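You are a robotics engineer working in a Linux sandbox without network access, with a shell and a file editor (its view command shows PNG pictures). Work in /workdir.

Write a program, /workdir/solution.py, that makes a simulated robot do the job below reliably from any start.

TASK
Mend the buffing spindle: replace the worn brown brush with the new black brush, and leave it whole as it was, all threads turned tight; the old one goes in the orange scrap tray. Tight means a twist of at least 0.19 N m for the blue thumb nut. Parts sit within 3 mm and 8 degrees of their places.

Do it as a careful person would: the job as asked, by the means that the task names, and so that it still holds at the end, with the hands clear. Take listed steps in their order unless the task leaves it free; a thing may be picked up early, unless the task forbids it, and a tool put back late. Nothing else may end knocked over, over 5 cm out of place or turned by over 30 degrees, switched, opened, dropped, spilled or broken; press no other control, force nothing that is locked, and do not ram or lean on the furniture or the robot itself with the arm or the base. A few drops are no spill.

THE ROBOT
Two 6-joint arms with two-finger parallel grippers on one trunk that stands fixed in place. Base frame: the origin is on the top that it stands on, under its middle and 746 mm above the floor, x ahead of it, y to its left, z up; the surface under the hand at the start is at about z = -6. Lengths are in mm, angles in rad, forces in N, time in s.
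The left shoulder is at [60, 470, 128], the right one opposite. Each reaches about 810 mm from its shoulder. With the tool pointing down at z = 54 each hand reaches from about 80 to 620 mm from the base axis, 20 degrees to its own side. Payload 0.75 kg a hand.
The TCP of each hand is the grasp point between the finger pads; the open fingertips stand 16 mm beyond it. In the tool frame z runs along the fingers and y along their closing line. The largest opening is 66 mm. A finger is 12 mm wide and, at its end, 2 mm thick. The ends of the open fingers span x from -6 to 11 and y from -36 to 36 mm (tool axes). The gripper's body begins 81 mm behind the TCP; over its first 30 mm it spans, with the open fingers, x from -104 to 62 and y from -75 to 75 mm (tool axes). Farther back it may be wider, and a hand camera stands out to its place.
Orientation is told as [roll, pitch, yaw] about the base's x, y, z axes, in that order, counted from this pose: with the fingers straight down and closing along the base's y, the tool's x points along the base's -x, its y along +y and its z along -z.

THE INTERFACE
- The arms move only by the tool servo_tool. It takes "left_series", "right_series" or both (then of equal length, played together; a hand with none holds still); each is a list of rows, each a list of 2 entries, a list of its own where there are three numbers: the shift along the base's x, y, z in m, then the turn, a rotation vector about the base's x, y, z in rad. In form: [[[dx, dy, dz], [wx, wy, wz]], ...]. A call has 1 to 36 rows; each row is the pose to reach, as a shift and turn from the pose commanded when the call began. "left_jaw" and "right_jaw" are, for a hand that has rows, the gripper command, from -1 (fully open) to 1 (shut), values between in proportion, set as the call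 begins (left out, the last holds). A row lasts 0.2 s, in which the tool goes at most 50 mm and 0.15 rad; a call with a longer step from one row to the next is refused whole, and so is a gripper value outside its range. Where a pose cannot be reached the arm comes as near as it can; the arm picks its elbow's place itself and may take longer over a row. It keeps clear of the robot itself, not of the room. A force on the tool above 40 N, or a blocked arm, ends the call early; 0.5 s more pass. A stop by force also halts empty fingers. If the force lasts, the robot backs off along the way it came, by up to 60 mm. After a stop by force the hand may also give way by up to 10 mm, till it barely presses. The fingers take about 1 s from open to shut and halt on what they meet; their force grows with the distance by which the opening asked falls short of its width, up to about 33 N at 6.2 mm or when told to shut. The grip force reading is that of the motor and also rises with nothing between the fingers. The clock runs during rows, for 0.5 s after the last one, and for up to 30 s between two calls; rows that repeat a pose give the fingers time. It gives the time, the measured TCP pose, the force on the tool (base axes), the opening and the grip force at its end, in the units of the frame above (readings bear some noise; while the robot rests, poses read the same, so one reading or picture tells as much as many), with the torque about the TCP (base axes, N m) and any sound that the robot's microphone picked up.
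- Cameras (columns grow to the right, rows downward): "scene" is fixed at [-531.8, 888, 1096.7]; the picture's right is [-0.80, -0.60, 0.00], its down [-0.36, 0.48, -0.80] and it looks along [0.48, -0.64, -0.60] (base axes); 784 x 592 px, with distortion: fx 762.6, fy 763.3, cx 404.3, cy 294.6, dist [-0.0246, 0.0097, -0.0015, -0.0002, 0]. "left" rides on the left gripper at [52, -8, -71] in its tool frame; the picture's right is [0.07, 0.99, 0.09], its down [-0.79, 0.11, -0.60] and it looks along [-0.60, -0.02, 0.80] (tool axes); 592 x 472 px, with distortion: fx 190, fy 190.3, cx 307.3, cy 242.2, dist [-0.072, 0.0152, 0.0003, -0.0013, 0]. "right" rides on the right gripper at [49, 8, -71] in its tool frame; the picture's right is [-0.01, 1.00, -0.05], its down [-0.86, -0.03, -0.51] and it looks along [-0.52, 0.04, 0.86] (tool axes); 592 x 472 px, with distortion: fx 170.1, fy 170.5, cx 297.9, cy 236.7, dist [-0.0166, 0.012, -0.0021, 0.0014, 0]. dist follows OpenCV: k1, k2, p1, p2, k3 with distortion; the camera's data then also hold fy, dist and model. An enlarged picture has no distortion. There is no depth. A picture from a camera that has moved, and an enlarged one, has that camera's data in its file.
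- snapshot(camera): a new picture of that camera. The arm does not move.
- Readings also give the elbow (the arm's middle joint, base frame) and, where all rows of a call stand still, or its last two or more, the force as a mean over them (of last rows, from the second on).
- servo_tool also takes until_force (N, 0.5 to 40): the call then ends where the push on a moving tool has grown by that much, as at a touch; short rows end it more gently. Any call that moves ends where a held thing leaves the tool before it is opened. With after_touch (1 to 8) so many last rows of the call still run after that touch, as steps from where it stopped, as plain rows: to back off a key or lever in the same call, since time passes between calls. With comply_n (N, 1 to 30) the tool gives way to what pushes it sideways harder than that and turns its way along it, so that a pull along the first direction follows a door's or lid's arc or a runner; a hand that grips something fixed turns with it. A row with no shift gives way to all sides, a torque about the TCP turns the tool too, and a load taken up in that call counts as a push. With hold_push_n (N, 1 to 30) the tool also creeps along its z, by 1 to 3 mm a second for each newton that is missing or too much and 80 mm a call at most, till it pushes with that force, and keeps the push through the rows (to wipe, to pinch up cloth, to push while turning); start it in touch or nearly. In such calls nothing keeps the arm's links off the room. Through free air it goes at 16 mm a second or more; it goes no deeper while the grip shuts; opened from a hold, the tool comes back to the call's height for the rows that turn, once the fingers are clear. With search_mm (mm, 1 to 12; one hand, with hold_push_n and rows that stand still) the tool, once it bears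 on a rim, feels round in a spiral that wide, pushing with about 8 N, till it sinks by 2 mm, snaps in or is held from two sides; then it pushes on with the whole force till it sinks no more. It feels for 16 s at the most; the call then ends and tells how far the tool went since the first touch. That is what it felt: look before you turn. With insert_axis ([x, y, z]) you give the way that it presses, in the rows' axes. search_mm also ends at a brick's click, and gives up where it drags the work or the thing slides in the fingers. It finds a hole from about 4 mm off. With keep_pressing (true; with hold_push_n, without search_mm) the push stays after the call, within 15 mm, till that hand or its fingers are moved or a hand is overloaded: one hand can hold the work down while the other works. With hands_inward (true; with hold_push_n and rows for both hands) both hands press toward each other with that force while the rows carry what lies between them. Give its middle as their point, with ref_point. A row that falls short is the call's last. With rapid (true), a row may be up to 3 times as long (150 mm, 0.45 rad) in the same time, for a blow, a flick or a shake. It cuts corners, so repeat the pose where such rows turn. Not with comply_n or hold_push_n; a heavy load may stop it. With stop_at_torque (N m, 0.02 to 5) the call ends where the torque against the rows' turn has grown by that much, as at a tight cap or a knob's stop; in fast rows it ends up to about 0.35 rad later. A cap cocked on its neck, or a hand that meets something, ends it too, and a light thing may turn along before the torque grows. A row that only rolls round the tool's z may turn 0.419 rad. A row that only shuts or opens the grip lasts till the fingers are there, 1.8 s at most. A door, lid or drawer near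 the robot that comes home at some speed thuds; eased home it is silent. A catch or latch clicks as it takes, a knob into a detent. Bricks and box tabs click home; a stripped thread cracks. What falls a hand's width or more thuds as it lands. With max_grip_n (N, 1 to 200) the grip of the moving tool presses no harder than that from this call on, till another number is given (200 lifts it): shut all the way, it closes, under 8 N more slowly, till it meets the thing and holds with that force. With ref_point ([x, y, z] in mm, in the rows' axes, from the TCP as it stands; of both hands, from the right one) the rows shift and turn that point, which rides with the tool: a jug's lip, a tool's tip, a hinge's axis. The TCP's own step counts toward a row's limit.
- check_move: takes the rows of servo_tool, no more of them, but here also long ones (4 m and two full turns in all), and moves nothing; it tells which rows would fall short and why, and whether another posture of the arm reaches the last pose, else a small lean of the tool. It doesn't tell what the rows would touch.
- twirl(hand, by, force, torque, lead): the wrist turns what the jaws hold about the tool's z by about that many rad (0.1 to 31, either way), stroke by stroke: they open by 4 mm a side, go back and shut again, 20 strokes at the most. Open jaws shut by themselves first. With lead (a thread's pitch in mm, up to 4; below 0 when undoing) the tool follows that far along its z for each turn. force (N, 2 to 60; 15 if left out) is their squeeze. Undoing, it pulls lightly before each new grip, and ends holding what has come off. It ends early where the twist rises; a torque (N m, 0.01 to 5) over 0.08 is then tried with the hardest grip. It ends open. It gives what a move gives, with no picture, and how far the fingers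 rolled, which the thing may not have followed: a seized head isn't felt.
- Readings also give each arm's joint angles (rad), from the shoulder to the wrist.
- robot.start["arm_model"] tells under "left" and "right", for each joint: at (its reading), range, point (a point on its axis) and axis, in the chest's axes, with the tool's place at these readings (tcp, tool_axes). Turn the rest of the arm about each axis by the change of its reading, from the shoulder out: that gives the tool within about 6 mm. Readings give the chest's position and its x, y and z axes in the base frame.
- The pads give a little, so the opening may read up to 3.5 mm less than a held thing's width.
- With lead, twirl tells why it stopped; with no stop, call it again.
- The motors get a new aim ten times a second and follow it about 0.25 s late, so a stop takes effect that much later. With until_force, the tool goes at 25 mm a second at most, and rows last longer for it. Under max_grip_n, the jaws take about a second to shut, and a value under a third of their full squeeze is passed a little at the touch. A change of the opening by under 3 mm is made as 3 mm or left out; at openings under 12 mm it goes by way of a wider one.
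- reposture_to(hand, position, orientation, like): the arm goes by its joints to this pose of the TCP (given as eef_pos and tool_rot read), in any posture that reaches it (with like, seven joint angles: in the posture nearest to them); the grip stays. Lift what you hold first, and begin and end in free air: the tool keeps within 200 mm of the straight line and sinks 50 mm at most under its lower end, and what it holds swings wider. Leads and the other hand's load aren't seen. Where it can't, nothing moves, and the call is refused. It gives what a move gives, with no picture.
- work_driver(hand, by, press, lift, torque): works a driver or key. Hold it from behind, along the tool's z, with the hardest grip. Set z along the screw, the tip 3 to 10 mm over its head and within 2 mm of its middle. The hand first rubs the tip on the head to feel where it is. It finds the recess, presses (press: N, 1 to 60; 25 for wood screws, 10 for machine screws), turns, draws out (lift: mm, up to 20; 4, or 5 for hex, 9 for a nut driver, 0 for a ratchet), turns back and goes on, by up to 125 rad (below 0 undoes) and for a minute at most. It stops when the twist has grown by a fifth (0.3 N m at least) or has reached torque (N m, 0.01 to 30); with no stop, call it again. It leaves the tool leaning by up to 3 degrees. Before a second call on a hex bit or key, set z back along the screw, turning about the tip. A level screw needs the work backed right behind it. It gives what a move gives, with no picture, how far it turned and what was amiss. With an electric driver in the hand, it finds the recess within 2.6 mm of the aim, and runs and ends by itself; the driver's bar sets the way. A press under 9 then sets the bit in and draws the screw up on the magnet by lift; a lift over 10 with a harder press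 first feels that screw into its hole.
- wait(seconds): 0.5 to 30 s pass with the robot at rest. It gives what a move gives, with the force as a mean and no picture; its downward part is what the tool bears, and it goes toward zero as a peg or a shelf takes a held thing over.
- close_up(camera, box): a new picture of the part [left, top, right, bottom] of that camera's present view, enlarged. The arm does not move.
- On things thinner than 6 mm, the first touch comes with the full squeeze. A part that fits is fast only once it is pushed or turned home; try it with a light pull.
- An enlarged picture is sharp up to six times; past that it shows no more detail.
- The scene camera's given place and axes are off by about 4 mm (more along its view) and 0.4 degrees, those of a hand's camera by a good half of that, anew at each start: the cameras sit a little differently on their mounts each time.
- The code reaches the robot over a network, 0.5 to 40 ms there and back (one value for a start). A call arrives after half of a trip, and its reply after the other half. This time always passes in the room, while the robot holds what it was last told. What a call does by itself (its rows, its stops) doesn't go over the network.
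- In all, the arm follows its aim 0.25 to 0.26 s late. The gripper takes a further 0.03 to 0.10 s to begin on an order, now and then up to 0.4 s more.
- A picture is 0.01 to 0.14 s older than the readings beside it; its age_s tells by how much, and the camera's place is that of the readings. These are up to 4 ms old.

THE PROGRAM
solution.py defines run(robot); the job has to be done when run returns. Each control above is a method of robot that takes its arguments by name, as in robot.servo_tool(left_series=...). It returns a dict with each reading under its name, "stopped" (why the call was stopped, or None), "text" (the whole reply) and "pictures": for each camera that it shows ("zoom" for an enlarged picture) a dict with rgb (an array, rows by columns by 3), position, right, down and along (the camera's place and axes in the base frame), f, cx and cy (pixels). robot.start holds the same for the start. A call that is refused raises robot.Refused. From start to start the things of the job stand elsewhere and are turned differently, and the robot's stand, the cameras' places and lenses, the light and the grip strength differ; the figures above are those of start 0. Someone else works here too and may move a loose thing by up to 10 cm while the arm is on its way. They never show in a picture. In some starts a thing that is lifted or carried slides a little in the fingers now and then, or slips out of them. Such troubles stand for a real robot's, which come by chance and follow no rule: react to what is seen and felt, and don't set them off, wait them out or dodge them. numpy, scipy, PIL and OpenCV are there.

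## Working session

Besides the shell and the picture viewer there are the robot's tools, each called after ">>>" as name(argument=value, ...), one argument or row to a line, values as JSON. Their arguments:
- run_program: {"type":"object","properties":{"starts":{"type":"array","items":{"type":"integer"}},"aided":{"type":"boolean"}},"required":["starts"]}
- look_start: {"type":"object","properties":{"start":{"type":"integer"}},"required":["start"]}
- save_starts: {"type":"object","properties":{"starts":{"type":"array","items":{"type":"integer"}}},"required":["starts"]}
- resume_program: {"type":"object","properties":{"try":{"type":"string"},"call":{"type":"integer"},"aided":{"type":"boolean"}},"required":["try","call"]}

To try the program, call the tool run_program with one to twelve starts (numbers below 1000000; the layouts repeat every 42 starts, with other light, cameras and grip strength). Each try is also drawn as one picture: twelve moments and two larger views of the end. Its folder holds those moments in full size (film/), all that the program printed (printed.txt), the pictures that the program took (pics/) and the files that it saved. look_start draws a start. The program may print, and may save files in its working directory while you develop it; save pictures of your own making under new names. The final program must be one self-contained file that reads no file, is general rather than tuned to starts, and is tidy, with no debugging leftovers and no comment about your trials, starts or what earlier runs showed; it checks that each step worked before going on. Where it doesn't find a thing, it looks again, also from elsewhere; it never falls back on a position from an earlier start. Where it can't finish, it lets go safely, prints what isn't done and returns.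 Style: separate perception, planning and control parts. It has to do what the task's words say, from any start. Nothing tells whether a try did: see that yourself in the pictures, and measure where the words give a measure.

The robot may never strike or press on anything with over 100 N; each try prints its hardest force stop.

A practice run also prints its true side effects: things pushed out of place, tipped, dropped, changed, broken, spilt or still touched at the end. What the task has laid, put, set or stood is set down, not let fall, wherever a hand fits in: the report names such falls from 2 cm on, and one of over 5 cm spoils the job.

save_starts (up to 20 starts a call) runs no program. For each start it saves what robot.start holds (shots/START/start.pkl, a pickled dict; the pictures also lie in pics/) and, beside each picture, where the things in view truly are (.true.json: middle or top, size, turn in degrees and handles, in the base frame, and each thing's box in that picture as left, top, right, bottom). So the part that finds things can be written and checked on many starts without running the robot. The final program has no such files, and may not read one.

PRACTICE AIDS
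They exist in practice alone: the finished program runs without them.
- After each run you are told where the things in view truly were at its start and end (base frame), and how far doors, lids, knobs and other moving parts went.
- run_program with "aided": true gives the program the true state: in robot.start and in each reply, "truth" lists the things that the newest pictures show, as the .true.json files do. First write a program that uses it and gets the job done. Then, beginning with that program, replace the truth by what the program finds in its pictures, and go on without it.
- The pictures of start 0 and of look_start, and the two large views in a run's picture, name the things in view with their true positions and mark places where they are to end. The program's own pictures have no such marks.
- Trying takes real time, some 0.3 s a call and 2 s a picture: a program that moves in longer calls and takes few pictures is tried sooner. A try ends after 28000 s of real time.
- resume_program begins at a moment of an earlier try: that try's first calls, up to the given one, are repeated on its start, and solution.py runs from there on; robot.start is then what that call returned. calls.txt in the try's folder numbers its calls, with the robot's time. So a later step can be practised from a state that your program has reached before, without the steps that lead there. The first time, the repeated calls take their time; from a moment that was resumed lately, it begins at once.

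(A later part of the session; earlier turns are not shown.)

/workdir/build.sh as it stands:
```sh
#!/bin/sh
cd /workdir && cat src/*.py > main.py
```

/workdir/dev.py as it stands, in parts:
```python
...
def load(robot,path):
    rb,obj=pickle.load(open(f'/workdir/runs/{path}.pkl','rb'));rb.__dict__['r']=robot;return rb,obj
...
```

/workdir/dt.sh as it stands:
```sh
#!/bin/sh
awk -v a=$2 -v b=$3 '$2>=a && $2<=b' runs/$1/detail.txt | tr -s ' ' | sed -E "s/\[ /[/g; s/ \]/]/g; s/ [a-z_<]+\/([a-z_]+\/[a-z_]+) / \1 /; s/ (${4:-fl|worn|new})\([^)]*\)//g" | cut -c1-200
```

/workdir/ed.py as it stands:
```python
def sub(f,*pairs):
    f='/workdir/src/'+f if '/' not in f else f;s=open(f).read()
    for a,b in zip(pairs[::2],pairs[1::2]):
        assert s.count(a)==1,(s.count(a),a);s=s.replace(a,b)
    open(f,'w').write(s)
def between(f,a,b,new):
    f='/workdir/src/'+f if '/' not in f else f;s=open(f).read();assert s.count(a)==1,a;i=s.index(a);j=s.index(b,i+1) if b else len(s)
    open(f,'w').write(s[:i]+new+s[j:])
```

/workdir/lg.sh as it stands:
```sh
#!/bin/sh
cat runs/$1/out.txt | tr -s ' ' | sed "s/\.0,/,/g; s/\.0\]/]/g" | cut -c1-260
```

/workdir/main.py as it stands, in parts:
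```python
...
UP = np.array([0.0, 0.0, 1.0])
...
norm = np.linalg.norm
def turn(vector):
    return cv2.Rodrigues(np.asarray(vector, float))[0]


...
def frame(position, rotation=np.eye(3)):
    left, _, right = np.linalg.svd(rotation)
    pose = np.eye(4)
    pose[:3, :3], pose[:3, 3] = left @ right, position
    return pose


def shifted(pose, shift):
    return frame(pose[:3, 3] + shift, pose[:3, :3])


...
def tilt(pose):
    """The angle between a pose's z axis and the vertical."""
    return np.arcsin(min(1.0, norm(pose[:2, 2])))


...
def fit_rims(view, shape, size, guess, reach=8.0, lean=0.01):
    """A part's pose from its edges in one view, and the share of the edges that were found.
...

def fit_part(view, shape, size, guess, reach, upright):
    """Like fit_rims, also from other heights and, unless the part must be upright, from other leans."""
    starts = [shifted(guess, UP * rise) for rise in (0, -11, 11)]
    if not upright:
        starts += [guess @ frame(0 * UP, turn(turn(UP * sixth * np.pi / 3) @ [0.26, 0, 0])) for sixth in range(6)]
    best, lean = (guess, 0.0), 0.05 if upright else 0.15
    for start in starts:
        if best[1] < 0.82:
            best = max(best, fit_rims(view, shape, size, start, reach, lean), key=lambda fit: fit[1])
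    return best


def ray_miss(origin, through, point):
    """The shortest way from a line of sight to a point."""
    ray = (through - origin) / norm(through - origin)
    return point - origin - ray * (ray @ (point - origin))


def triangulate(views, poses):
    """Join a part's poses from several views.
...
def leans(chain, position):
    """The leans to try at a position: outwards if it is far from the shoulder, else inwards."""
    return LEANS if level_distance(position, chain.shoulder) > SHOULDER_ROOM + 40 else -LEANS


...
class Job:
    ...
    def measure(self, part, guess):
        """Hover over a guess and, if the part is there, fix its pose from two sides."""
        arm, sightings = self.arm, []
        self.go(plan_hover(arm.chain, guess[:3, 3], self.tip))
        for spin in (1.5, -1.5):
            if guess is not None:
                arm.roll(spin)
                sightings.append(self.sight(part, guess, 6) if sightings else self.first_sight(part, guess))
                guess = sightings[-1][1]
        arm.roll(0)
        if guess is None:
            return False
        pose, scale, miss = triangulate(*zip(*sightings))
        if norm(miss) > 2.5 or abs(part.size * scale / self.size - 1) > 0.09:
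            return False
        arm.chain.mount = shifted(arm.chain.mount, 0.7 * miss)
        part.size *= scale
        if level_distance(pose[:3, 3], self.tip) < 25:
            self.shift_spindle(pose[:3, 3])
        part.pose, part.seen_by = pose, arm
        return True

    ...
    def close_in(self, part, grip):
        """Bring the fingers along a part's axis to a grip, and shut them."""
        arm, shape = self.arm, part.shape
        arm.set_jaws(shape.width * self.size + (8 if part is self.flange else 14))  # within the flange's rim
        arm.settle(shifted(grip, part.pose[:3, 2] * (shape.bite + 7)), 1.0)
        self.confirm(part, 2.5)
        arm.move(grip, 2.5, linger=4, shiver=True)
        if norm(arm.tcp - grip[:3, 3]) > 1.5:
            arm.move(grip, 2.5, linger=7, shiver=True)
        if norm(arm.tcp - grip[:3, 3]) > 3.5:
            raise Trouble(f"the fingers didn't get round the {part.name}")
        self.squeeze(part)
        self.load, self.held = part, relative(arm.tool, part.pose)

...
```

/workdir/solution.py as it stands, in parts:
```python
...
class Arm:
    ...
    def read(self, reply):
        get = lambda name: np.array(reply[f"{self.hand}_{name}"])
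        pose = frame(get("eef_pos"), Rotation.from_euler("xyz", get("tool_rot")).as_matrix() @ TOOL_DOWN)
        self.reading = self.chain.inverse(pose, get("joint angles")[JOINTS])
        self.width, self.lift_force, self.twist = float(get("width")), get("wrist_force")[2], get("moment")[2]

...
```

```bash
cd /workdir; python3 - <<'E'
from ed import *
between('c_rims.py','def fit_part(','def ray_miss','''def tipped(pose, angle):
    """A pose, tipped by an angle to each of six sides."""
    return [pose @ frame(0 * UP, turn(turn(UP * sixth * np.pi / 3) @ [angle, 0, 0])) for sixth in range(6)]


def fit_part(view, shape, size, guess, reach, upright):
    """Like fit_rims, also from other heights and, unless the part must be upright, from other leans."""
    def improved(best, starts, reach):
        for start in starts:
            if best[1] < 0.82:
                fit = fit_rims(view, shape, size, start, reach, 0.05 if upright else 0.15)
                best = fit if fit[1] > best[1] else best
        return best

    starts = [shifted(guess, UP * rise) for rise in (0, -11, 11)] + ([] if upright else tipped(guess, 0.26))
    pose, share = improved((guess, 0.0), starts, reach)
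    return improved((pose, share), [] if upright or share < 0.55 else tipped(frame(pose[:3, 3]), 0.62), 7)


''')
sub('g_job.py','''        pose, scale, miss = triangulate(*zip(*sightings))
''','''        views, (first, second) = zip(*sightings)
        if norm((first - second)[:3, 2]) > 0.15:  # one view alone may mistake the lean
            first, _ = self.fit(views[0], part, part.shape, second, 6)
        pose, scale, miss = triangulate(views, (first, second))
''')
E
./build.sh; awk 'length>120' main.py; cat > t16.py <<'E'
from dev import *
for a,b in ((36,37),(40,41),(51,52),(66,67),(81,82)):
    A,B=[pickle.load(open(f'runs/049_start71/low{k}.pkl','rb')) for k in (a,b)]
    p0,s0=fit_part(*A);p1,s1=fit_part(*B);q,s=fit_part(*A[:3],p1,6,False)
    P,k,m=triangulate((A[0],B[0]),(q,p1))
    print('%.2f %.2f refit %.2f t%.0f'%(s0,s1,s,np.degrees(tilt(q))),P[:3,3],'t%.0f k%.3f'%(np.degrees(tilt(P)),k),m)
E
python3 t16.py
```

```text
0.73 0.79 refit 0.85 t39 [371.2 170.6  50.7] t38 k1.020 [-0.  -0.1  0. ]
0.72 0.79 refit 0.83 t37 [370.6 170.7  51.6] t37 k1.016 [-0.  -0.2  0. ]
0.72 0.80 refit 0.84 t39 [371.3 170.7  49.5] t38 k1.026 [-0. -0.  0.]
0.73 0.79 refit 0.83 t37 [370.9 170.6  51. ] t37 k1.021 [ 0.   0.1 -0. ]
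0.73 0.68 refit 0.83 t37 [370.9 170.7  50.4] t36 k1.020 [-0.  -0.1  0. ]
```

```bash
cd /workdir; ./lg.sh 049_start79 | grep -v lowfit | grep -B2 -A3 "didn't get round" | cut -c1-150; ./lg.sh 049_start63 | grep -v lowfit | grep -B4 -A1 "isn't down" | cut -c1-150; cp main.py solution.py
```

```text
420 grasp [-0. -0.4 5.9] lean 0.00 w39.7 fl(199,215,3 t180)
434 inhand True [ 0.3 -0.2 5.7] [-3.2 -0.2] 0.96 fl(275,-4,314 t93)
Trouble in taking off the flange: the fingers didn't get round the flange
480 inhand True [ 0.2 -0.3 5.8] [-2.2 0. ] 0.97 fl(244,226,41 t179)
494 lowered 2.2 [241.3 224.2 14. ] F [0, 1, 4, 11, 8] fl(243,226,3 t180)
497 released 
--
1092 grasp [0.1 0.4 5.7] lean 0.00 w42.2 fl(217,223,3 t180)
1106 inhand True [-4.8 -0.2 5.3] [-3.5 0.1] 0.98 fl(280,-4,318 t94)
Trouble in mounting the flange: the fingers didn't get round the flange
1149 inhand True [-4.9 -0.2 5.8] [-4.7 0.3] 0.98 fl(242,225,40 t179)
1161 lowered 2.7 [238.8 227.2 13.6] F [0, 2, 11, 16, 9] fl(244,225,3 t180)
1164 released 
--
1196 grasp [0.2 1.1 6.7] lean 0.00 w39.5 
1209 inhand True [-0.2 -0.2 6.2] [-0.4 -0.4] 0.96 fl(275,-1,321 t90)
Trouble in mounting the flange: the fingers didn't get round the flange
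1250 inhand True [-0.2 -0.2 7. ] [-2. 0.1] 0.95 fl(244,224,41 t178)
1262 lowered -0.1 [240.2 225.4 13.3] F [0, 1, 12, 16, 6] fl(242,227,3 t180)
1265 released 
631 inhand True [-1.4 0.3 3.8] [-1.1 0.9] 0.95 new(255,-17,164 t179)
670 lowered 1.7 [244.3 -14.7 106.4] F [1, 0, 8, 11, 6] new(256,-17,81 t179)
673 released 
679 measure l new brush [245.3 -15.5 104.2] d [0.3 0.2 3.2] t0.4 k0.993 miss-0.2 
Trouble in mounting the new brush: the new brush isn't down on its seat
697 measure r new brush [244.2 -16.1 102.6] d [-1.1 -0.6 1.6] t1.0 k1.004 miss0.6 
```

```bash
cd /workdir; ./dt.sh 049_start79 440 462 'worn|new|nut' | cut -c1-170; echo; ./dt.sh 049_start79 1218 1236 'worn|new|nut' | cut -c1-170
```

```text
287 440 take_u/pass_a [276.3 -93.6 306.7] [0.5 57.2] q-0.5 lag [186 339 400 1992 -815 -536] F [2 0 3] M0.22 w65.9
289 442 take_u/pass_a [269.7 -53.5 305.5] [0.1 57.2] q-0.5 lag [114 73 -76 66 -90 -21] F [-4 -5 -1] M0.19 w65.9
291 443 close_/set_ja [269.9 -52.7 306.6] [0. 57.2] q-0.5 lag [6 -5 21 -3 -8 5] F [-4 -5 -2] M0.13 w38.0
292 446 close_/settle [274.9 -33.1 311.8] [-0.3 57.2] q-0.5 lag [34 46 -52 7 -32 -2] F [-3 -5 -2] M0.16 w38.0
293 448 close_/settle [275. -33. 311.8] [-0. 57.2] q-0.5 lag [2 2 16 -6 -8 9] F [2 3 -2] M-0.03 w38.0
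294 450 close_/settle [273.2 -32.8 316.1] [-0.1 57.2] q-0.5 lag [1 16 10 -3 -1 -7] F [6 5 0] M0.08 w38.0
295 452 close_/settle [271.5 -33.2 314.3] [-0.3 57.2] q-0.5 lag [-1 20 10 -13 -3 12] F [3 4 -2] M-0.08 w38.0
296 454 close_/settle [272.8 -33.7 315.6] [-0.1 57.2] q-0.5 lag [-3 21 4 1 0 -14] F [4 3 1] M0.12 w38.0
298 457 pass_a/close_ [273.3 -19.9 308.9] [-0.1 57.2] q-0.5 lag [26 52 -30 7 -30 3] F [-4 -4 0] M-0.18 w38.2 fl(277,-4,314 t93 y-6)
299 460 pass_a/close_ [275. -19.3 312.] [0.2 57.2] q-0.5 lag [-7 4 7 -3 -2 -8] F [-4 -8 -3] M0.00 w37.8 fl(278,-3,316 t93 y-5)
300 461 pass_a/set_ja [271.1 -17. 312.5] [-0.3 57.2] q-0.5 lag [-4 7 17 -7 0 -2] F [-1 -4 -2] M0.13 w65.9 fl(276,-4,317 t92 y-4)

745 1218 close_/set_ja [272.8 -49.8 314.6] [-0.6 57.3] q-0.4 lag [-5 6 15 -7 5 2] F [-5 -3 0] M-0.13 w37.8
746 1221 close_/settle [273.7 -28.4 319.4] [-0.3 57.3] q-0.4 lag [41 51 -48 22 -40 -19] F [0 1 1] M-0.07 w37.8
747 1223 close_/settle [272.9 -30.2 322.3] [-0.4 57.3] q-0.4 lag [-4 2 10 -6 4 8] F [3 3 -1] M0.08 w37.8
748 1225 close_/settle [272.3 -31.4 321.2] [-0.4 57.3] q-0.4 lag [-2 19 7 -13 -1 -2] F [4 6 -1] M0.16 w37.8
750 1228 pass_a/close_ [274.2 -16.7 316.8] [-0.2 57.3] q-0.4 lag [27 63 -31 16 -28 -16] F [-4 -6 0] M-0.13 w37.8 fl(278,0,321 t90 y1)
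751 1230 pass_a/close_ [275.1 -16.3 319.3] [-0. 57.3] q-0.4 lag [-6 5 5 -13 -3 7] F [1 -2 -5] M0.20 w37.6 fl(279,0,322 t90 y0)
752 1232 pass_a/set_ja [271.2 -14.5 319.2] [-0.6 57.3] q-0.4 lag [-3 22 15 -7 1 1] F [1 0 -4] M0.14 w65.5 fl(275,-2,323 t89 y-3)
753 1235 take_u/pass_a [271.8 -82.2 326.3] [-0.5 57.3] q-0.3 lag [-157 -137 173 -96 139 54] F [5 5 0] M-0.21 w65.5
```

```bash
cd /workdir; python3 - <<'E'
from ed import *
sub('g_job.py','''        if norm(arm.tcp - grip[:3, 3]) > 3.5:
''','''        if norm(arm.tcp - grip[:3, 3]) > (3.5 if tilt(grip) < 1 else 5.5):  # a level hand is less exact
''')
E
./build.sh; awk 'length>120' main.py; cp main.py solution.py; cp main.py final_v2.py; python3 -c "import solution"
```

```text
(no output)
```

>>> run_program(
  starts=[157,159,160,161,162,163,164,166,187,291,173,182],
)

```text
start 157: the program ran to its end; ended at 905 s after 638 calls; force stops 0; side effects: none; picture: runs/050_start157/film.png
truly, at the start (base frame, mm): buffing spindle middle [219.0, -79.0, 64.0], turned -89.0 degrees; cotton buffing wheel middle [219.0, -79.0, 34.0], turned -89.0 degrees; new black brush middle [325.0, 150.0, 22.0], turned -121.0 degrees; clamp flange middle [219.0, -79.0, 113.0], turned -89.0 degrees; blue thumb nut middle [219.0, -79.0, 128.0], turned -89.0 degrees; worn brown brush middle [219.0, -79.0, 83.0], turned -89.0 degrees; scrap top [298.0, -290.0, -5.0], turned -93.0 degrees; white lead middle [387.0, 454.0, -7.0]; white plug middle [312.0, 497.0, -4.0], turned -103.0 degrees; orange scrap tray middle [298.0, -290.0, 6.0], turned -93.0 degrees; white plug middle [282.0, 454.0, -4.0], turned -108.0 degrees; red plug middle [187.0, -593.0, -4.0], turned -92.0 degrees; red lead middle [239.0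, -642.0, -7.0]; leaflet middle [574.0, -170.0, 123.0], turned -96.0 degrees; red plug middle [130.0, -619.0, -4.0], turned 61.0 degrees; brush board middle [373.0, 141.0, 2.0], turned -92.0 degrees
truly, at the end (base frame, mm): buffing spindle middle [219.0, -79.0, 64.0], turned -90.0 degrees; cotton buffing wheel middle [219.0, -79.0, 34.0], turned -90.0 degrees; new black brush middle [219.0, -79.0, 83.0], turned -145.0 degrees; clamp flange middle [218.0, -79.0, 113.0], turned -89.0 degrees; blue thumb nut middle [219.0, -79.0, 128.0], turned -131.0 degrees; worn brown brush middle [297.0, -291.0, 17.0], turned -113.0 degrees; scrap top [298.0, -290.0, -5.0], turned -93.0 degrees; white plug middle [282.0, 454.0, -4.0], turned -108.0 degrees; orange scrap tray middle [298.0, -290.0, 6.0], turned -93.0 degrees; white plug middle [312.0, 497.0, -4.0], turned -103.0 degrees; white lead middle [387.0, 454.0, -7.0]; red plug middle [187.0, -593.0, -4.0], turned -92.0 degrees; brush board middle [373.0, 141.0, 2.0], turned -93.0 degrees; red lead middle [239.0, -642.0, -7.0]; leaflet middle [574.0, -170.0, 123.0], turned -96.0 degrees
The spindle is mended, with the nut tightened to 0.36 N m.

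start 159: the program ran to its end; ended at 928 s after 624 calls; force stops 0; side effects: none; picture: runs/050_start159/film.png
truly, at the start (base frame, mm): buffing spindle middle [354.0, 87.0, 67.0], turned -32.0 degrees; cotton buffing wheel middle [354.0, 87.0, 39.0], turned -32.0 degrees; new black brush middle [288.0, 295.0, 28.0], turned -36.0 degrees; clamp flange middle [354.0, 87.0, 114.0], turned -32.0 degrees; blue thumb nut middle [354.0, 87.0, 128.0], turned -32.0 degrees; worn brown brush middle [354.0, 87.0, 86.0], turned -32.0 degrees; scrap top [334.0, -188.0, 2.0], turned -67.0 degrees; orange scrap tray middle [334.0, -188.0, 13.0], turned -67.0 degrees; brush board middle [328.0, 286.0, 8.0], turned -88.0 degrees; leaflet middle [582.0, 131.0, 130.0], turned -87.0 degrees; red lead middle [296.0, -432.0, 0.0]; red plug middle [192.0, -439.0, 3.0], turned -86.0 degrees; red plug middle [232.0, -486.0, 3.0], turned 93.0 degrees
truly, at the end (base frame, mm): buffing spindle middle [354.0, 86.0, 67.0], turned -32.0 degrees; cotton buffing wheel middle [354.0, 87.0, 39.0], turned -32.0 degrees; new black brush middle [354.0, 86.0, 86.0], turned -47.0 degrees; clamp flange middle [354.0, 86.0, 114.0], turned -31.0 degrees; blue thumb nut middle [354.0, 86.0, 129.0], turned -123.0 degrees; worn brown brush middle [344.0, -189.0, 23.0], turned -72.0 degrees; scrap top [334.0, -188.0, 2.0], turned -67.0 degrees; red plug middle [192.0, -439.0, 3.0], turned -86.0 degrees; red lead middle [296.0, -432.0, 0.0]; red plug middle [232.0, -486.0, 3.0], turned 93.0 degrees; brush board middle [328.0, 286.0, 8.0], turned -88.0 degrees; orange scrap tray middle [334.0, -188.0, 13.0], turned -67.0 degrees; white plug middle [199.0, 611.0, 3.0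], turned -99.0 degrees; white lead middle [292.0, 634.0, 0.0]; white plug middle [198.0, 651.0, 3.0], turned 161.0 degrees
Trouble in taking off the flange: stopped in row 5 (left hand): the held thing left the tool; the commanded pose is now the measured one
The spindle is mended, with the nut tightened to 0.34 N m.

start 160: the program ran to its end; ended at 971 s after 675 calls; force stops 0; side effects: none; picture: runs/050_start160/film.png
truly, at the start (base frame, mm): buffing spindle middle [404.0, 52.0, 70.0], turned -119.0 degrees; cotton buffing wheel middle [404.0, 52.0, 40.0], turned -119.0 degrees; steel spacer middle [404.0, 52.0, 61.0], turned -119.0 degrees; new black brush middle [306.0, 190.0, 27.0], turned -107.0 degrees; clamp flange middle [404.0, 52.0, 119.0], turned -119.0 degrees; blue thumb nut middle [404.0, 52.0, 135.0], turned -119.0 degrees; worn brown brush middle [404.0, 52.0, 89.0], turned -119.0 degrees; scrap top [357.0, -216.0, 0.0], turned -79.0 degrees; orange scrap tray middle [357.0, -216.0, 11.0], turned -79.0 degrees; brush board middle [357.0, 232.0, 7.0], turned -87.0 degrees; leaflet middle [615.0, 99.0, 128.0], turned -92.0 degrees; red lead middle [325.0, -437.0, -2.0]; red plug middle [223.0, -438.0, 1.0], turned -67.0 degrees
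truly, at the end (base frame, mm): buffing spindle middle [403.0, 51.0, 70.0], turned -119.0 degrees; cotton buffing wheel middle [403.0, 51.0, 40.0], turned -119.0 degrees; new black brush middle [403.0, 51.0, 89.0], turned -111.0 degrees; clamp flange middle [404.0, 51.0, 119.0], turned -120.0 degrees; blue thumb nut middle [403.0, 51.0, 135.0], turned 77.0 degrees; worn brown brush middle [361.0, -218.0, 23.0], turned -158.0 degrees; scrap top [357.0, -216.0, 0.0], turned -79.0 degrees; red plug middle [223.0, -438.0, 1.0], turned -67.0 degrees; red lead middle [325.0, -437.0, -2.0]; red plug middle [263.0, -520.0, 1.0], turned -60.0 degrees; brush board middle [357.0, 232.0, 7.0], turned -87.0 degrees; orange scrap tray middle [357.0, -216.0, 11.0], turned -79.0 degrees; white plug middle [305.0, 563.0, 1.0], turned -110.0 degrees; white plug middle [296.0, 602.0, 1.0], turned -59.0 degrees; white lead middle [389.0, 610.0, -2.0]
The spindle is mended, with the nut tightened to 0.35 N m.

start 161: the program ran to its end; ended at 943 s after 649 calls; force stops 0; side effects: none; picture: runs/050_start161/film.png
truly, at the start (base frame, mm): buffing spindle middle [326.0, -15.0, 72.0], turned -67.0 degrees; cotton buffing wheel middle [326.0, -15.0, 42.0], turned -67.0 degrees; new black brush middle [358.0, 231.0, 29.0], turned -134.0 degrees; clamp flange middle [326.0, -15.0, 121.0], turned -67.0 degrees; blue thumb nut middle [326.0, -15.0, 139.0], turned 135.0 degrees; worn brown brush middle [326.0, -15.0, 91.0], turned -67.0 degrees; scrap top [382.0, -232.0, 1.0], turned -79.0 degrees; orange scrap tray middle [382.0, -232.0, 12.0], turned -79.0 degrees; brush board middle [361.0, 179.0, 9.0], turned -83.0 degrees; leaflet middle [593.0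, 48.0, 130.0], turned -79.0 degrees; red plug middle [257.0, -541.0, 3.0], turned -105.0 degrees; red lead middle [349.0, -570.0, 0.0]
truly, at the end (base frame, mm): buffing spindle middle [321.0, -19.0, 72.0], turned -65.0 degrees; cotton buffing wheel middle [321.0, -19.0, 42.0], turned -65.0 degrees; new black brush middle [321.0, -19.0, 91.0], turned -155.0 degrees; clamp flange middle [321.0, -19.0, 121.0], turned -51.0 degrees; blue thumb nut middle [321.0, -19.0, 137.0], turned 96.0 degrees; worn brown brush middle [379.0, -225.0, 24.0], turned -89.0 degrees; scrap top [382.0, -232.0, 1.0], turned -79.0 degrees; white plug middle [282.0, 463.0, 3.0], turned -32.0 degrees; white plug middle [214.0, 534.0, 3.0], turned -41.0 degrees; red plug middle [257.0, -541.0, 3.0], turned -105.0 degrees; orange scrap tray middle [382.0, -232.0, 12.0], turned -79.0 degrees; white lead middle [310.0, 566.0, -1.0]; brush board middle [361.0, 179.0, 9.0], turned -83.0 degrees; red lead middle [349.0, -570.0, 0.0]; red plug middle [258.0, -620.0, 3.0], turned -82.0 degrees
The spindle is mended, with the nut tightened to 0.38 N m.

start 162: the program ran to its end; ended at 873 s after 601 calls; force stops 0; side effects: none; picture: runs/050_start162/film.png
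truly, at the start (base frame, mm): buffing spindle middle [298.0, 126.0, 66.0], turned -88.0 degrees; cotton buffing wheel middle [298.0, 126.0, 37.0], turned -88.0 degrees; steel spacer middle [298.0, 126.0, 57.0], turned -88.0 degrees; new black brush middle [314.0, 297.0, 25.0], turned -15.0 degrees; clamp flange middle [298.0, 126.0, 113.0], turned -88.0 degrees; blue thumb nut middle [298.0, 126.0, 131.0], turned -178.0 degrees; worn brown brush middle [298.0, 126.0, 85.0], turned -88.0 degrees; scrap top [362.0, -153.0, -2.0], turned -100.0 degrees; orange scrap tray middle [362.0, -153.0, 8.0], turned -100.0 degrees; leaflet middle [592.0, 117.0, 126.0], turned -86.0 degrees; brush board middle [314.0, 334.0, 5.0], turned -92.0 degrees; red plug middle [307.0, -406.0, -1.0], turned 134.0 degrees
truly, at the end (base frame, mm): buffing spindle middle [297.0, 126.0, 66.0], turned -89.0 degrees; cotton buffing wheel middle [297.0, 126.0, 37.0], turned -89.0 degrees; steel spacer middle [297.0, 126.0, 57.0], turned -88.0 degrees; new black brush middle [298.0, 127.0, 85.0], turned -30.0 degrees; clamp flange middle [298.0, 126.0, 113.0], turned -165.0 degrees; blue thumb nut middle [297.0, 126.0, 129.0], turned 34.0 degrees; worn brown brush middle [365.0, -155.0, 20.0], turned -134.0 degrees; scrap top [362.0, -153.0, -2.0], turned -100.0 degrees; red plug middle [307.0, -406.0, -1.0], turned 134.0 degrees; red plug middle [242.0, -473.0, -1.0], turned -107.0 degrees; brush board middle [314.0, 334.0, 5.0], turned -92.0 degrees; red lead middle [355.0, -482.0, -4.0]; orange scrap tray middle [362.0, -153.0, 8.0], turned -100.0 degrees; white lead middle [233.0, 690.0, -4.0]
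The spindle is mended, with the nut tightened to 0.34 N m.

start 163: the program ran to its end; ended at 986 s after 691 calls; force stops 0; side effects: none; picture: runs/050_start163/film.png
truly, at the start (base frame, mm): buffing spindle middle [363.0, 73.0, 71.0], turned -123.0 degrees; cotton buffing wheel middle [363.0, 73.0, 41.0], turned -123.0 degrees; steel spacer middle [363.0, 73.0, 62.0], turned -123.0 degrees; new black brush middle [368.0, 230.0, 28.0], turned 57.0 degrees; clamp flange middle [363.0, 73.0, 121.0], turned -123.0 degrees; blue thumb nut middle [363.0, 73.0, 137.0], turned -123.0 degrees; worn brown brush middle [363.0, 73.0, 91.0], turned -123.0 degrees; scrap top [366.0, -176.0, 0.0], turned -88.0 degrees; brush board middle [374.0, 276.0, 8.0], turned -89.0 degrees; orange scrap tray middle [366.0, -176.0, 10.0], turned -88.0 degrees; leaflet middle [628.0, -41.0, 129.0], turned -89.0 degrees
truly, at the end (base frame, mm): buffing spindle middle [361.0, 75.0, 71.0], turned -123.0 degrees; cotton buffing wheel middle [361.0, 75.0, 41.0], turned -123.0 degrees; new black brush middle [361.0, 75.0, 91.0], turned 43.0 degrees; clamp flange middle [361.0, 76.0, 121.0], turned -122.0 degrees; blue thumb nut middle [361.0, 75.0, 137.0], turned -87.0 degrees; worn brown brush middle [368.0, -174.0, 23.0], turned -175.0 degrees; scrap top [366.0, -176.0, 0.0], turned -88.0 degrees; red plug middle [207.0, -450.0, 2.0], turned -58.0 degrees; red lead middle [305.0, -451.0, -2.0]; red plug middle [237.0, -531.0, 2.0], turned -70.0 degrees; brush board middle [373.0, 276.0, 8.0], turned -89.0 degrees; orange scrap tray middle [366.0, -176.0, 10.0], turned -88.0 degrees; white lead middle [314.0, 616.0, -2.0]
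The spindle is mended, with the nut tightened to 0.35 N m.

start 164: the program ran to its end; ended at 927 s after 632 calls; force stops 0; side effects: none; picture: runs/050_start164/film.png
truly, at the start (base frame, mm): buffing spindle middle [334.0, -107.0, 65.0], turned -65.0 degrees; cotton buffing wheel middle [334.0, -107.0, 37.0], turned -65.0 degrees; new black brush middle [349.0, 36.0, 25.0], turned 176.0 degrees; clamp flange middle [334.0, -107.0, 112.0], turned -65.0 degrees; blue thumb nut middle [334.0, -107.0, 128.0], turned -37.0 degrees; worn brown brush middle [334.0, -107.0, 84.0], turned -65.0 degrees; scrap top [268.0, -354.0, -1.0], turned -118.0 degrees; orange scrap tray middle [268.0, -354.0, 10.0], turned -118.0 degrees; white lead middle [339.0, 407.0, -2.0]; white plug middle [259.0, 477.0, 1.0], turned 70.0 degrees; white plug middle [242.0, 398.0, 1.0], turned 75.0 degrees; leaflet middle [552.0, -130.0, 128.0], turned -91.0 degrees; red plug middle [161.0, -577.0, 1.0], turned 72.0 degrees; red lead middle [249.0, -648.0, -2.0]; brush board middle [354.0, 97.0, 6.0], turned -102.0 degrees
truly, at the end (base frame, mm): buffing spindle middle [335.0, -107.0, 65.0], turned -66.0 degrees; cotton buffing wheel middle [335.0, -107.0, 37.0], turned -65.0 degrees; new black brush middle [335.0, -106.0, 84.0], turned -144.0 degrees; clamp flange middle [335.0, -107.0, 112.0], turned -60.0 degrees; blue thumb nut middle [335.0, -107.0, 127.0], turned 37.0 degrees; worn brown brush middle [267.0, -347.0, 21.0], turned -81.0 degrees; scrap top [268.0, -354.0, -1.0], turned -118.0 degrees; white plug middle [242.0, 398.0, 1.0], turned 75.0 degrees; orange scrap tray middle [268.0, -354.0, 10.0], turned -118.0 degrees; white plug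 middle [259.0, 477.0, 1.0], turned 70.0 degrees; white lead middle [339.0, 407.0, -2.0]; red plug middle [161.0, -577.0, 1.0], turned 72.0 degrees; red lead middle [249.0, -648.0, -2.0]; brush board middle [354.0, 97.0, 6.0], turned -102.0 degrees; red plug middle [158.0, -682.0, 1.0], turned 77.0 degrees; leaflet middle [552.0, -130.0, 128.0], turned -91.0 degrees
The spindle is mended, with the nut tightened to 0.35 N m.

start 166: the program ran to its end; ended at 935 s after 647 calls; force stops 0; side effects: none; picture: runs/050_start166/film.png
truly, at the start (base frame, mm): buffing spindle middle [233.0, -52.0, 69.0], turned -52.0 degrees; cotton buffing wheel middle [233.0, -52.0, 40.0], turned -52.0 degrees; new black brush middle [358.0, 139.0, 28.0], turned 40.0 degrees; clamp flange middle [233.0, -52.0, 116.0], turned -52.0 degrees; blue thumb nut middle [233.0, -52.0, 133.0], turned -90.0 degrees; worn brown brush middle [233.0, -52.0, 88.0], turned -52.0 degrees; scrap top [269.0, -286.0, 1.0], turned -81.0 degrees; white lead middle [330.0, 513.0, -1.0]; white plug middle [272.0, 438.0, 3.0], turned 152.0 degrees; white plug middle [225.0, 493.0, 3.0], turned 127.0 degrees; orange scrap tray middle [269.0, -286.0, 12.0], turned -81.0 degrees; leaflet middle [558.0, -164.0, 129.0], turned -92.0 degrees; red lead middle [264.0, -583.0, -1.0]; red plug middle [160.0, -565.0, 3.0], turned 102.0 degrees; red plug middle [185.0, -634.0, 3.0], turned 121.0 degrees; brush board middle [320.0, 140.0, 8.0], turned -93.0 degrees
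truly, at the end (base frame, mm): buffing spindle middle [233.0, -51.0, 69.0], turned -53.0 degrees; cotton buffing wheel middle [233.0, -51.0, 40.0], turned -53.0 degrees; new black brush middle [233.0, -50.0, 88.0], turned 13.0 degrees; clamp flange middle [233.0, -51.0, 116.0], turned -47.0 degrees; blue thumb nut middle [233.0, -51.0, 132.0], turned 24.0 degrees; worn brown brush middle [273.0, -288.0, 23.0], turned -69.0 degrees; scrap top [269.0, -286.0, 1.0], turned -81.0 degrees; white plug middle [272.0, 438.0, 3.0], turned 152.0 degrees; orange scrap tray middle [269.0, -286.0, 12.0], turned -81.0 degrees; white plug middle [225.0, 493.0, 3.0], turned 127.0 degrees; white lead middle [330.0, 513.0, -1.0]; red plug middle [160.0, -565.0, 3.0], turned 102.0 degrees; red lead middle [264.0, -583.0, -1.0]; brush board middle [320.0, 140.0, 8.0], turned -93.0 degrees; red plug middle [185.0, -634.0, 3.0], turned 121.0 degrees; leaflet middle [558.0, -164.0, 129.0], turned -92.0 degrees
The spindle is mended, with the nut tightened to 0.34 N m.

start 187: the program ran to its end; ended at 888 s after 623 calls; force stops 0; side effects: none; picture: runs/050_start187/film.png
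truly, at the start (base frame, mm): buffing spindle middle [278.0, 125.0, 64.0], turned 173.0 degrees; cotton buffing wheel middle [278.0, 125.0, 35.0], turned 173.0 degrees; new black brush middle [267.0, 351.0, 23.0], turned -114.0 degrees; clamp flange middle [278.0, 125.0, 111.0], turned 173.0 degrees; blue thumb nut middle [278.0, 125.0, 126.0], turned 173.0 degrees; worn brown brush middle [278.0, 125.0, 82.0], turned 173.0 degrees; scrap top [411.0, -119.0, -4.0], turned -92.0 degrees; orange scrap tray middle [411.0, -119.0, 8.0], turned -92.0 degrees; brush board middle [321.0, 335.0, 3.0], turned -76.0 degrees; leaflet middle [585.0, 174.0, 125.0], turned -79.0 degrees; red plug middle [249.0, -375.0, -2.0], turned -86.0 degrees; red lead middle [347.0, -395.0, -5.0]
truly, at the end (base frame, mm): buffing spindle middle [276.0, 124.0, 64.0], turned 175.0 degrees; cotton buffing wheel middle [276.0, 124.0, 35.0], turned 175.0 degrees; new black brush middle [276.0, 123.0, 82.0], turned -137.0 degrees; clamp flange middle [276.0, 123.0, 111.0], turned -172.0 degrees; blue thumb nut middle [276.0, 124.0, 126.0], turned 26.0 degrees; worn brown brush middle [414.0, -120.0, 18.0], turned 118.0 degrees; scrap top [411.0, -119.0, -4.0], turned -92.0 degrees; red plug middle [249.0, -375.0, -2.0], turned -86.0 degrees; brush board middle [321.0, 335.0, 3.0], turned -76.0 degrees; red plug middle [275.0, -478.0, -2.0], turned -57.0 degrees; red lead middle [347.0, -395.0, -5.0]; white lead middle [252.0, 622.0, -5.0]; white plug middle [155.0, 648.0, -2.0], turned -128.0 degrees; white plug middle [176.0, 665.0, -2.0], turned -102.0 degrees; orange scrap tray middle [411.0, -119.0, 8.0], turned -92.0 degrees; leaflet middle [585.0, 174.0, 125.0], turned -79.0 degrees
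The spindle is mended, with the nut tightened to 0.33 N m.

start 291: the program ran to its end; ended at 1018 s after 695 calls; force stops 1, the hardest at 40 N; side effects: none; picture: runs/050_start291/film.png
truly, at the start (base frame, mm): buffing spindle middle [384.0, 1.0, 69.0], turned -125.0 degrees; cotton buffing wheel middle [384.0, 1.0, 41.0], turned -125.0 degrees; steel spacer middle [384.0, 1.0, 60.0], turned -125.0 degrees; new black brush middle [357.0, 185.0, 29.0], turned -73.0 degrees; clamp flange middle [384.0, 1.0, 115.0], turned -125.0 degrees; blue thumb nut middle [384.0, 1.0, 132.0], turned 150.0 degrees; worn brown brush middle [384.0, 1.0, 87.0], turned -125.0 degrees; scrap top [348.0, -224.0, 4.0], turned -79.0 degrees; brush board middle [391.0, 171.0, 10.0], turned -88.0 degrees; orange scrap tray middle [348.0, -224.0, 15.0], turned -79.0 degrees; leaflet middle [614.0, 145.0, 132.0], turned -90.0 degrees
truly, at the end (base frame, mm): buffing spindle middle [365.0, -18.0, 69.0], turned -116.0 degrees; cotton buffing wheel middle [366.0, -18.0, 41.0], turned -116.0 degrees; steel spacer middle [365.0, -19.0, 60.0], turned -117.0 degrees; new black brush middle [366.0, -18.0, 87.0], turned -83.0 degrees; clamp flange middle [365.0, -18.0, 115.0], turned -103.0 degrees; blue thumb nut middle [365.0, -18.0, 130.0], turned 156.0 degrees; worn brown brush middle [355.0, -223.0, 25.0], turned -134.0 degrees; scrap top [348.0, -224.0, 4.0], turned -79.0 degrees; white plug middle [245.0, 535.0, 5.0], turned -100.0 degrees; red plug middle [324.0, -524.0, 5.0], turned 90.0 degrees; orange scrap tray middle [348.0, -224.0, 15.0], turned -79.0 degrees; red plug middle [293.0, -553.0, 5.0], turned -122.0 degrees; white plug middle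 [244.0, 575.0, 5.0], turned 147.0 degrees; white lead middle [339.0, 557.0, 2.0]; red lead middle [398.0, -561.0, 2.0]; brush board middle [391.0, 171.0, 10.0], turned -88.0 degrees
Trouble in taking off the nut: stopped in row 24 (right hand): the force on the tool passed its limit at 40 N (the readings are from after the stop); the commanded pose is now the measured one
The spindle is mended, with the nut tightened to 0.34 N m.

start 173: the program ran to its end; ended at 951 s after 662 calls; force stops 0; side effects: none; picture: runs/050_start173/film.png
truly, at the start (base frame, mm): buffing spindle middle [406.0, 50.0, 62.0], turned -126.0 degrees; cotton buffing wheel middle [406.0, 50.0, 35.0], turned -126.0 degrees; steel spacer middle [406.0, 50.0, 54.0], turned -126.0 degrees; new black brush middle [366.0, 222.0, 23.0], turned -176.0 degrees; clamp flange middle [406.0, 50.0, 108.0], turned -126.0 degrees; blue thumb nut middle [406.0, 50.0, 123.0], turned -126.0 degrees; worn brown brush middle [406.0, 50.0, 81.0], turned -126.0 degrees; scrap top [284.0, -180.0, -3.0], turned -89.0 degrees; brush board middle [356.0, 260.0, 4.0], turned -102.0 degrees; orange scrap tray middle [284.0, -180.0, 8.0], turned -89.0 degrees; leaflet middle [607.0, 8.0, 126.0], turned -96.0 degrees
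truly, at the end (base frame, mm): buffing spindle middle [405.0, 49.0, 62.0], turned -127.0 degrees; cotton buffing wheel middle [405.0, 49.0, 35.0], turned -127.0 degrees; steel spacer middle [406.0, 49.0, 54.0], turned -126.0 degrees; new black brush middle [406.0, 49.0, 81.0], turned 170.0 degrees; clamp flange middle [405.0, 49.0, 108.0], turned -121.0 degrees; blue thumb nut middle [405.0, 49.0, 123.0], turned 8.0 degrees; worn brown brush middle [287.0, -182.0, 18.0], turned -163.0 degrees; scrap top [284.0, -180.0, -3.0], turned -89.0 degrees; red plug middle [221.0, -486.0, -1.0], turned -73.0 degrees; red lead middle [308.0, -497.0, -4.0]; red plug middle [213.0, -532.0, -1.0], turned -78.0 degrees; brush board middle [356.0, 260.0, 4.0], turned -102.0 degrees; white plug middle [306.0, 541.0, -1.0], turned 58.0 degrees; orange scrap tray middle [284.0, -180.0, 8.0], turned -89.0 degrees; white lead middle [395.0, 566.0, -4.0]; white plug middle [310.0, 639.0, -1.0], turned 80.0 degrees
The spindle is mended, with the nut tightened to 0.38 N m.

start 182: the program ran to its end; ended at 962 s after 648 calls; force stops 0; side effects: none; picture: runs/050_start182/film.png
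truly, at the start (base frame, mm): buffing spindle middle [367.0, 66.0, 68.0], turned -125.0 degrees; cotton buffing wheel middle [367.0, 66.0, 40.0], turned -125.0 degrees; steel spacer middle [367.0, 66.0, 60.0], turned -125.0 degrees; new black brush middle [375.0, 348.0, 23.0], turned -44.0 degrees; clamp flange middle [367.0, 66.0, 115.0], turned -125.0 degrees; blue thumb nut middle [367.0, 66.0, 131.0], turned -125.0 degrees; worn brown brush middle [367.0, 66.0, 87.0], turned -125.0 degrees; scrap top [343.0, -122.0, 1.0], turned -78.0 degrees; orange scrap tray middle [343.0, -122.0, 11.0], turned -78.0 degrees; brush board middle [327.0, 257.0, 8.0], turned -64.0 degrees; leaflet middle [581.0, 123.0, 130.0], turned -86.0 degrees; red lead middle [308.0, -437.0, 2.0]
truly, at the end (base frame, mm): buffing spindle middle [369.0, 68.0, 68.0], turned -126.0 degrees; cotton buffing wheel middle [369.0, 68.0, 40.0], turned -126.0 degrees; steel spacer middle [369.0, 68.0, 60.0], turned -125.0 degrees; new black brush middle [370.0, 68.0, 87.0], turned -68.0 degrees; clamp flange middle [369.0, 68.0, 115.0], turned -114.0 degrees; blue thumb nut middle [369.0, 68.0, 131.0], turned -180.0 degrees; worn brown brush middle [343.0, -119.0, 23.0], turned -167.0 degrees; scrap top [343.0, -122.0, 1.0], turned -78.0 degrees; red lead middle [308.0, -437.0, 2.0]; red plug middle [224.0, -490.0, 3.0], turned 122.0 degrees; red plug middle [264.0, -505.0, 3.0], turned 126.0 degrees; brush board middle [327.0, 257.0, 8.0], turned -64.0 degrees; white lead middle [294.0, 560.0, 0.0]; orange scrap tray middle [343.0, -122.0, 11.0], turned -78.0 degrees
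The spindle is mended, with the nut tightened to 0.33 N m.
```

```bash
cd /workdir; cmp solution.py runs/050_start182/solution.py && echo "solution.py is the tested file"; wc -l solution.py; grep -n -i -E 'truth|open\(|pickle|debug|trial|TODO|start [0-9]|layout|imwrite|\.save' solution.py; grep -n 'print(' solution.py; python3 - <<'E'
import ast,re
s=open('solution.py').read();t=ast.parse(s);names=set()
for n in ast.walk(t):
    if isinstance(n,(ast.FunctionDef,ast.ClassDef)): names.add(n.name)
    if isinstance(n,ast.Name) and isinstance(n.ctx,ast.Store): names.add(n.id)
    if isinstance(n,ast.Attribute) and isinstance(n.ctx,ast.Store): names.add(n.attr)
    if isinstance(n,ast.alias): names.add(n.asname or n.name)
print('used once:',[n for n in names if len(re.findall(r'\b'+re.escape(n)+r'\b',s))<2])
E
```

```text
solution.py is the tested file
1483 solution.py
880:            print("Not done: " + "; ".join(name for name, _ in steps))
882:            print(f"The spindle is mended, with the nut tightened to {self.tightness:.2f} N m.")
890:                print(f"Trouble in {name}: {trouble}")
used once: []
```

View /workdir/runs/050_start159/film.png

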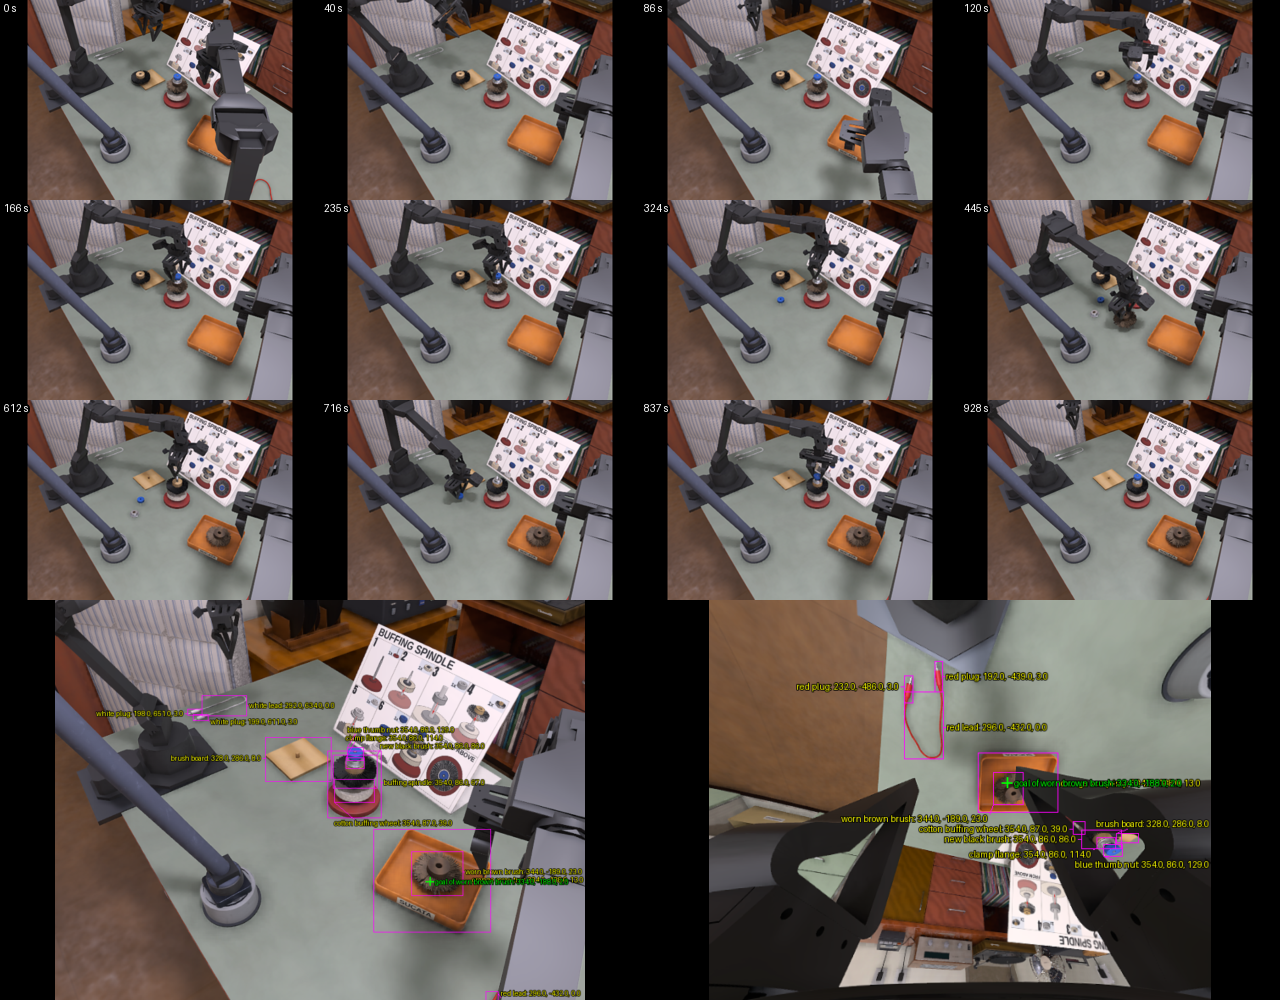

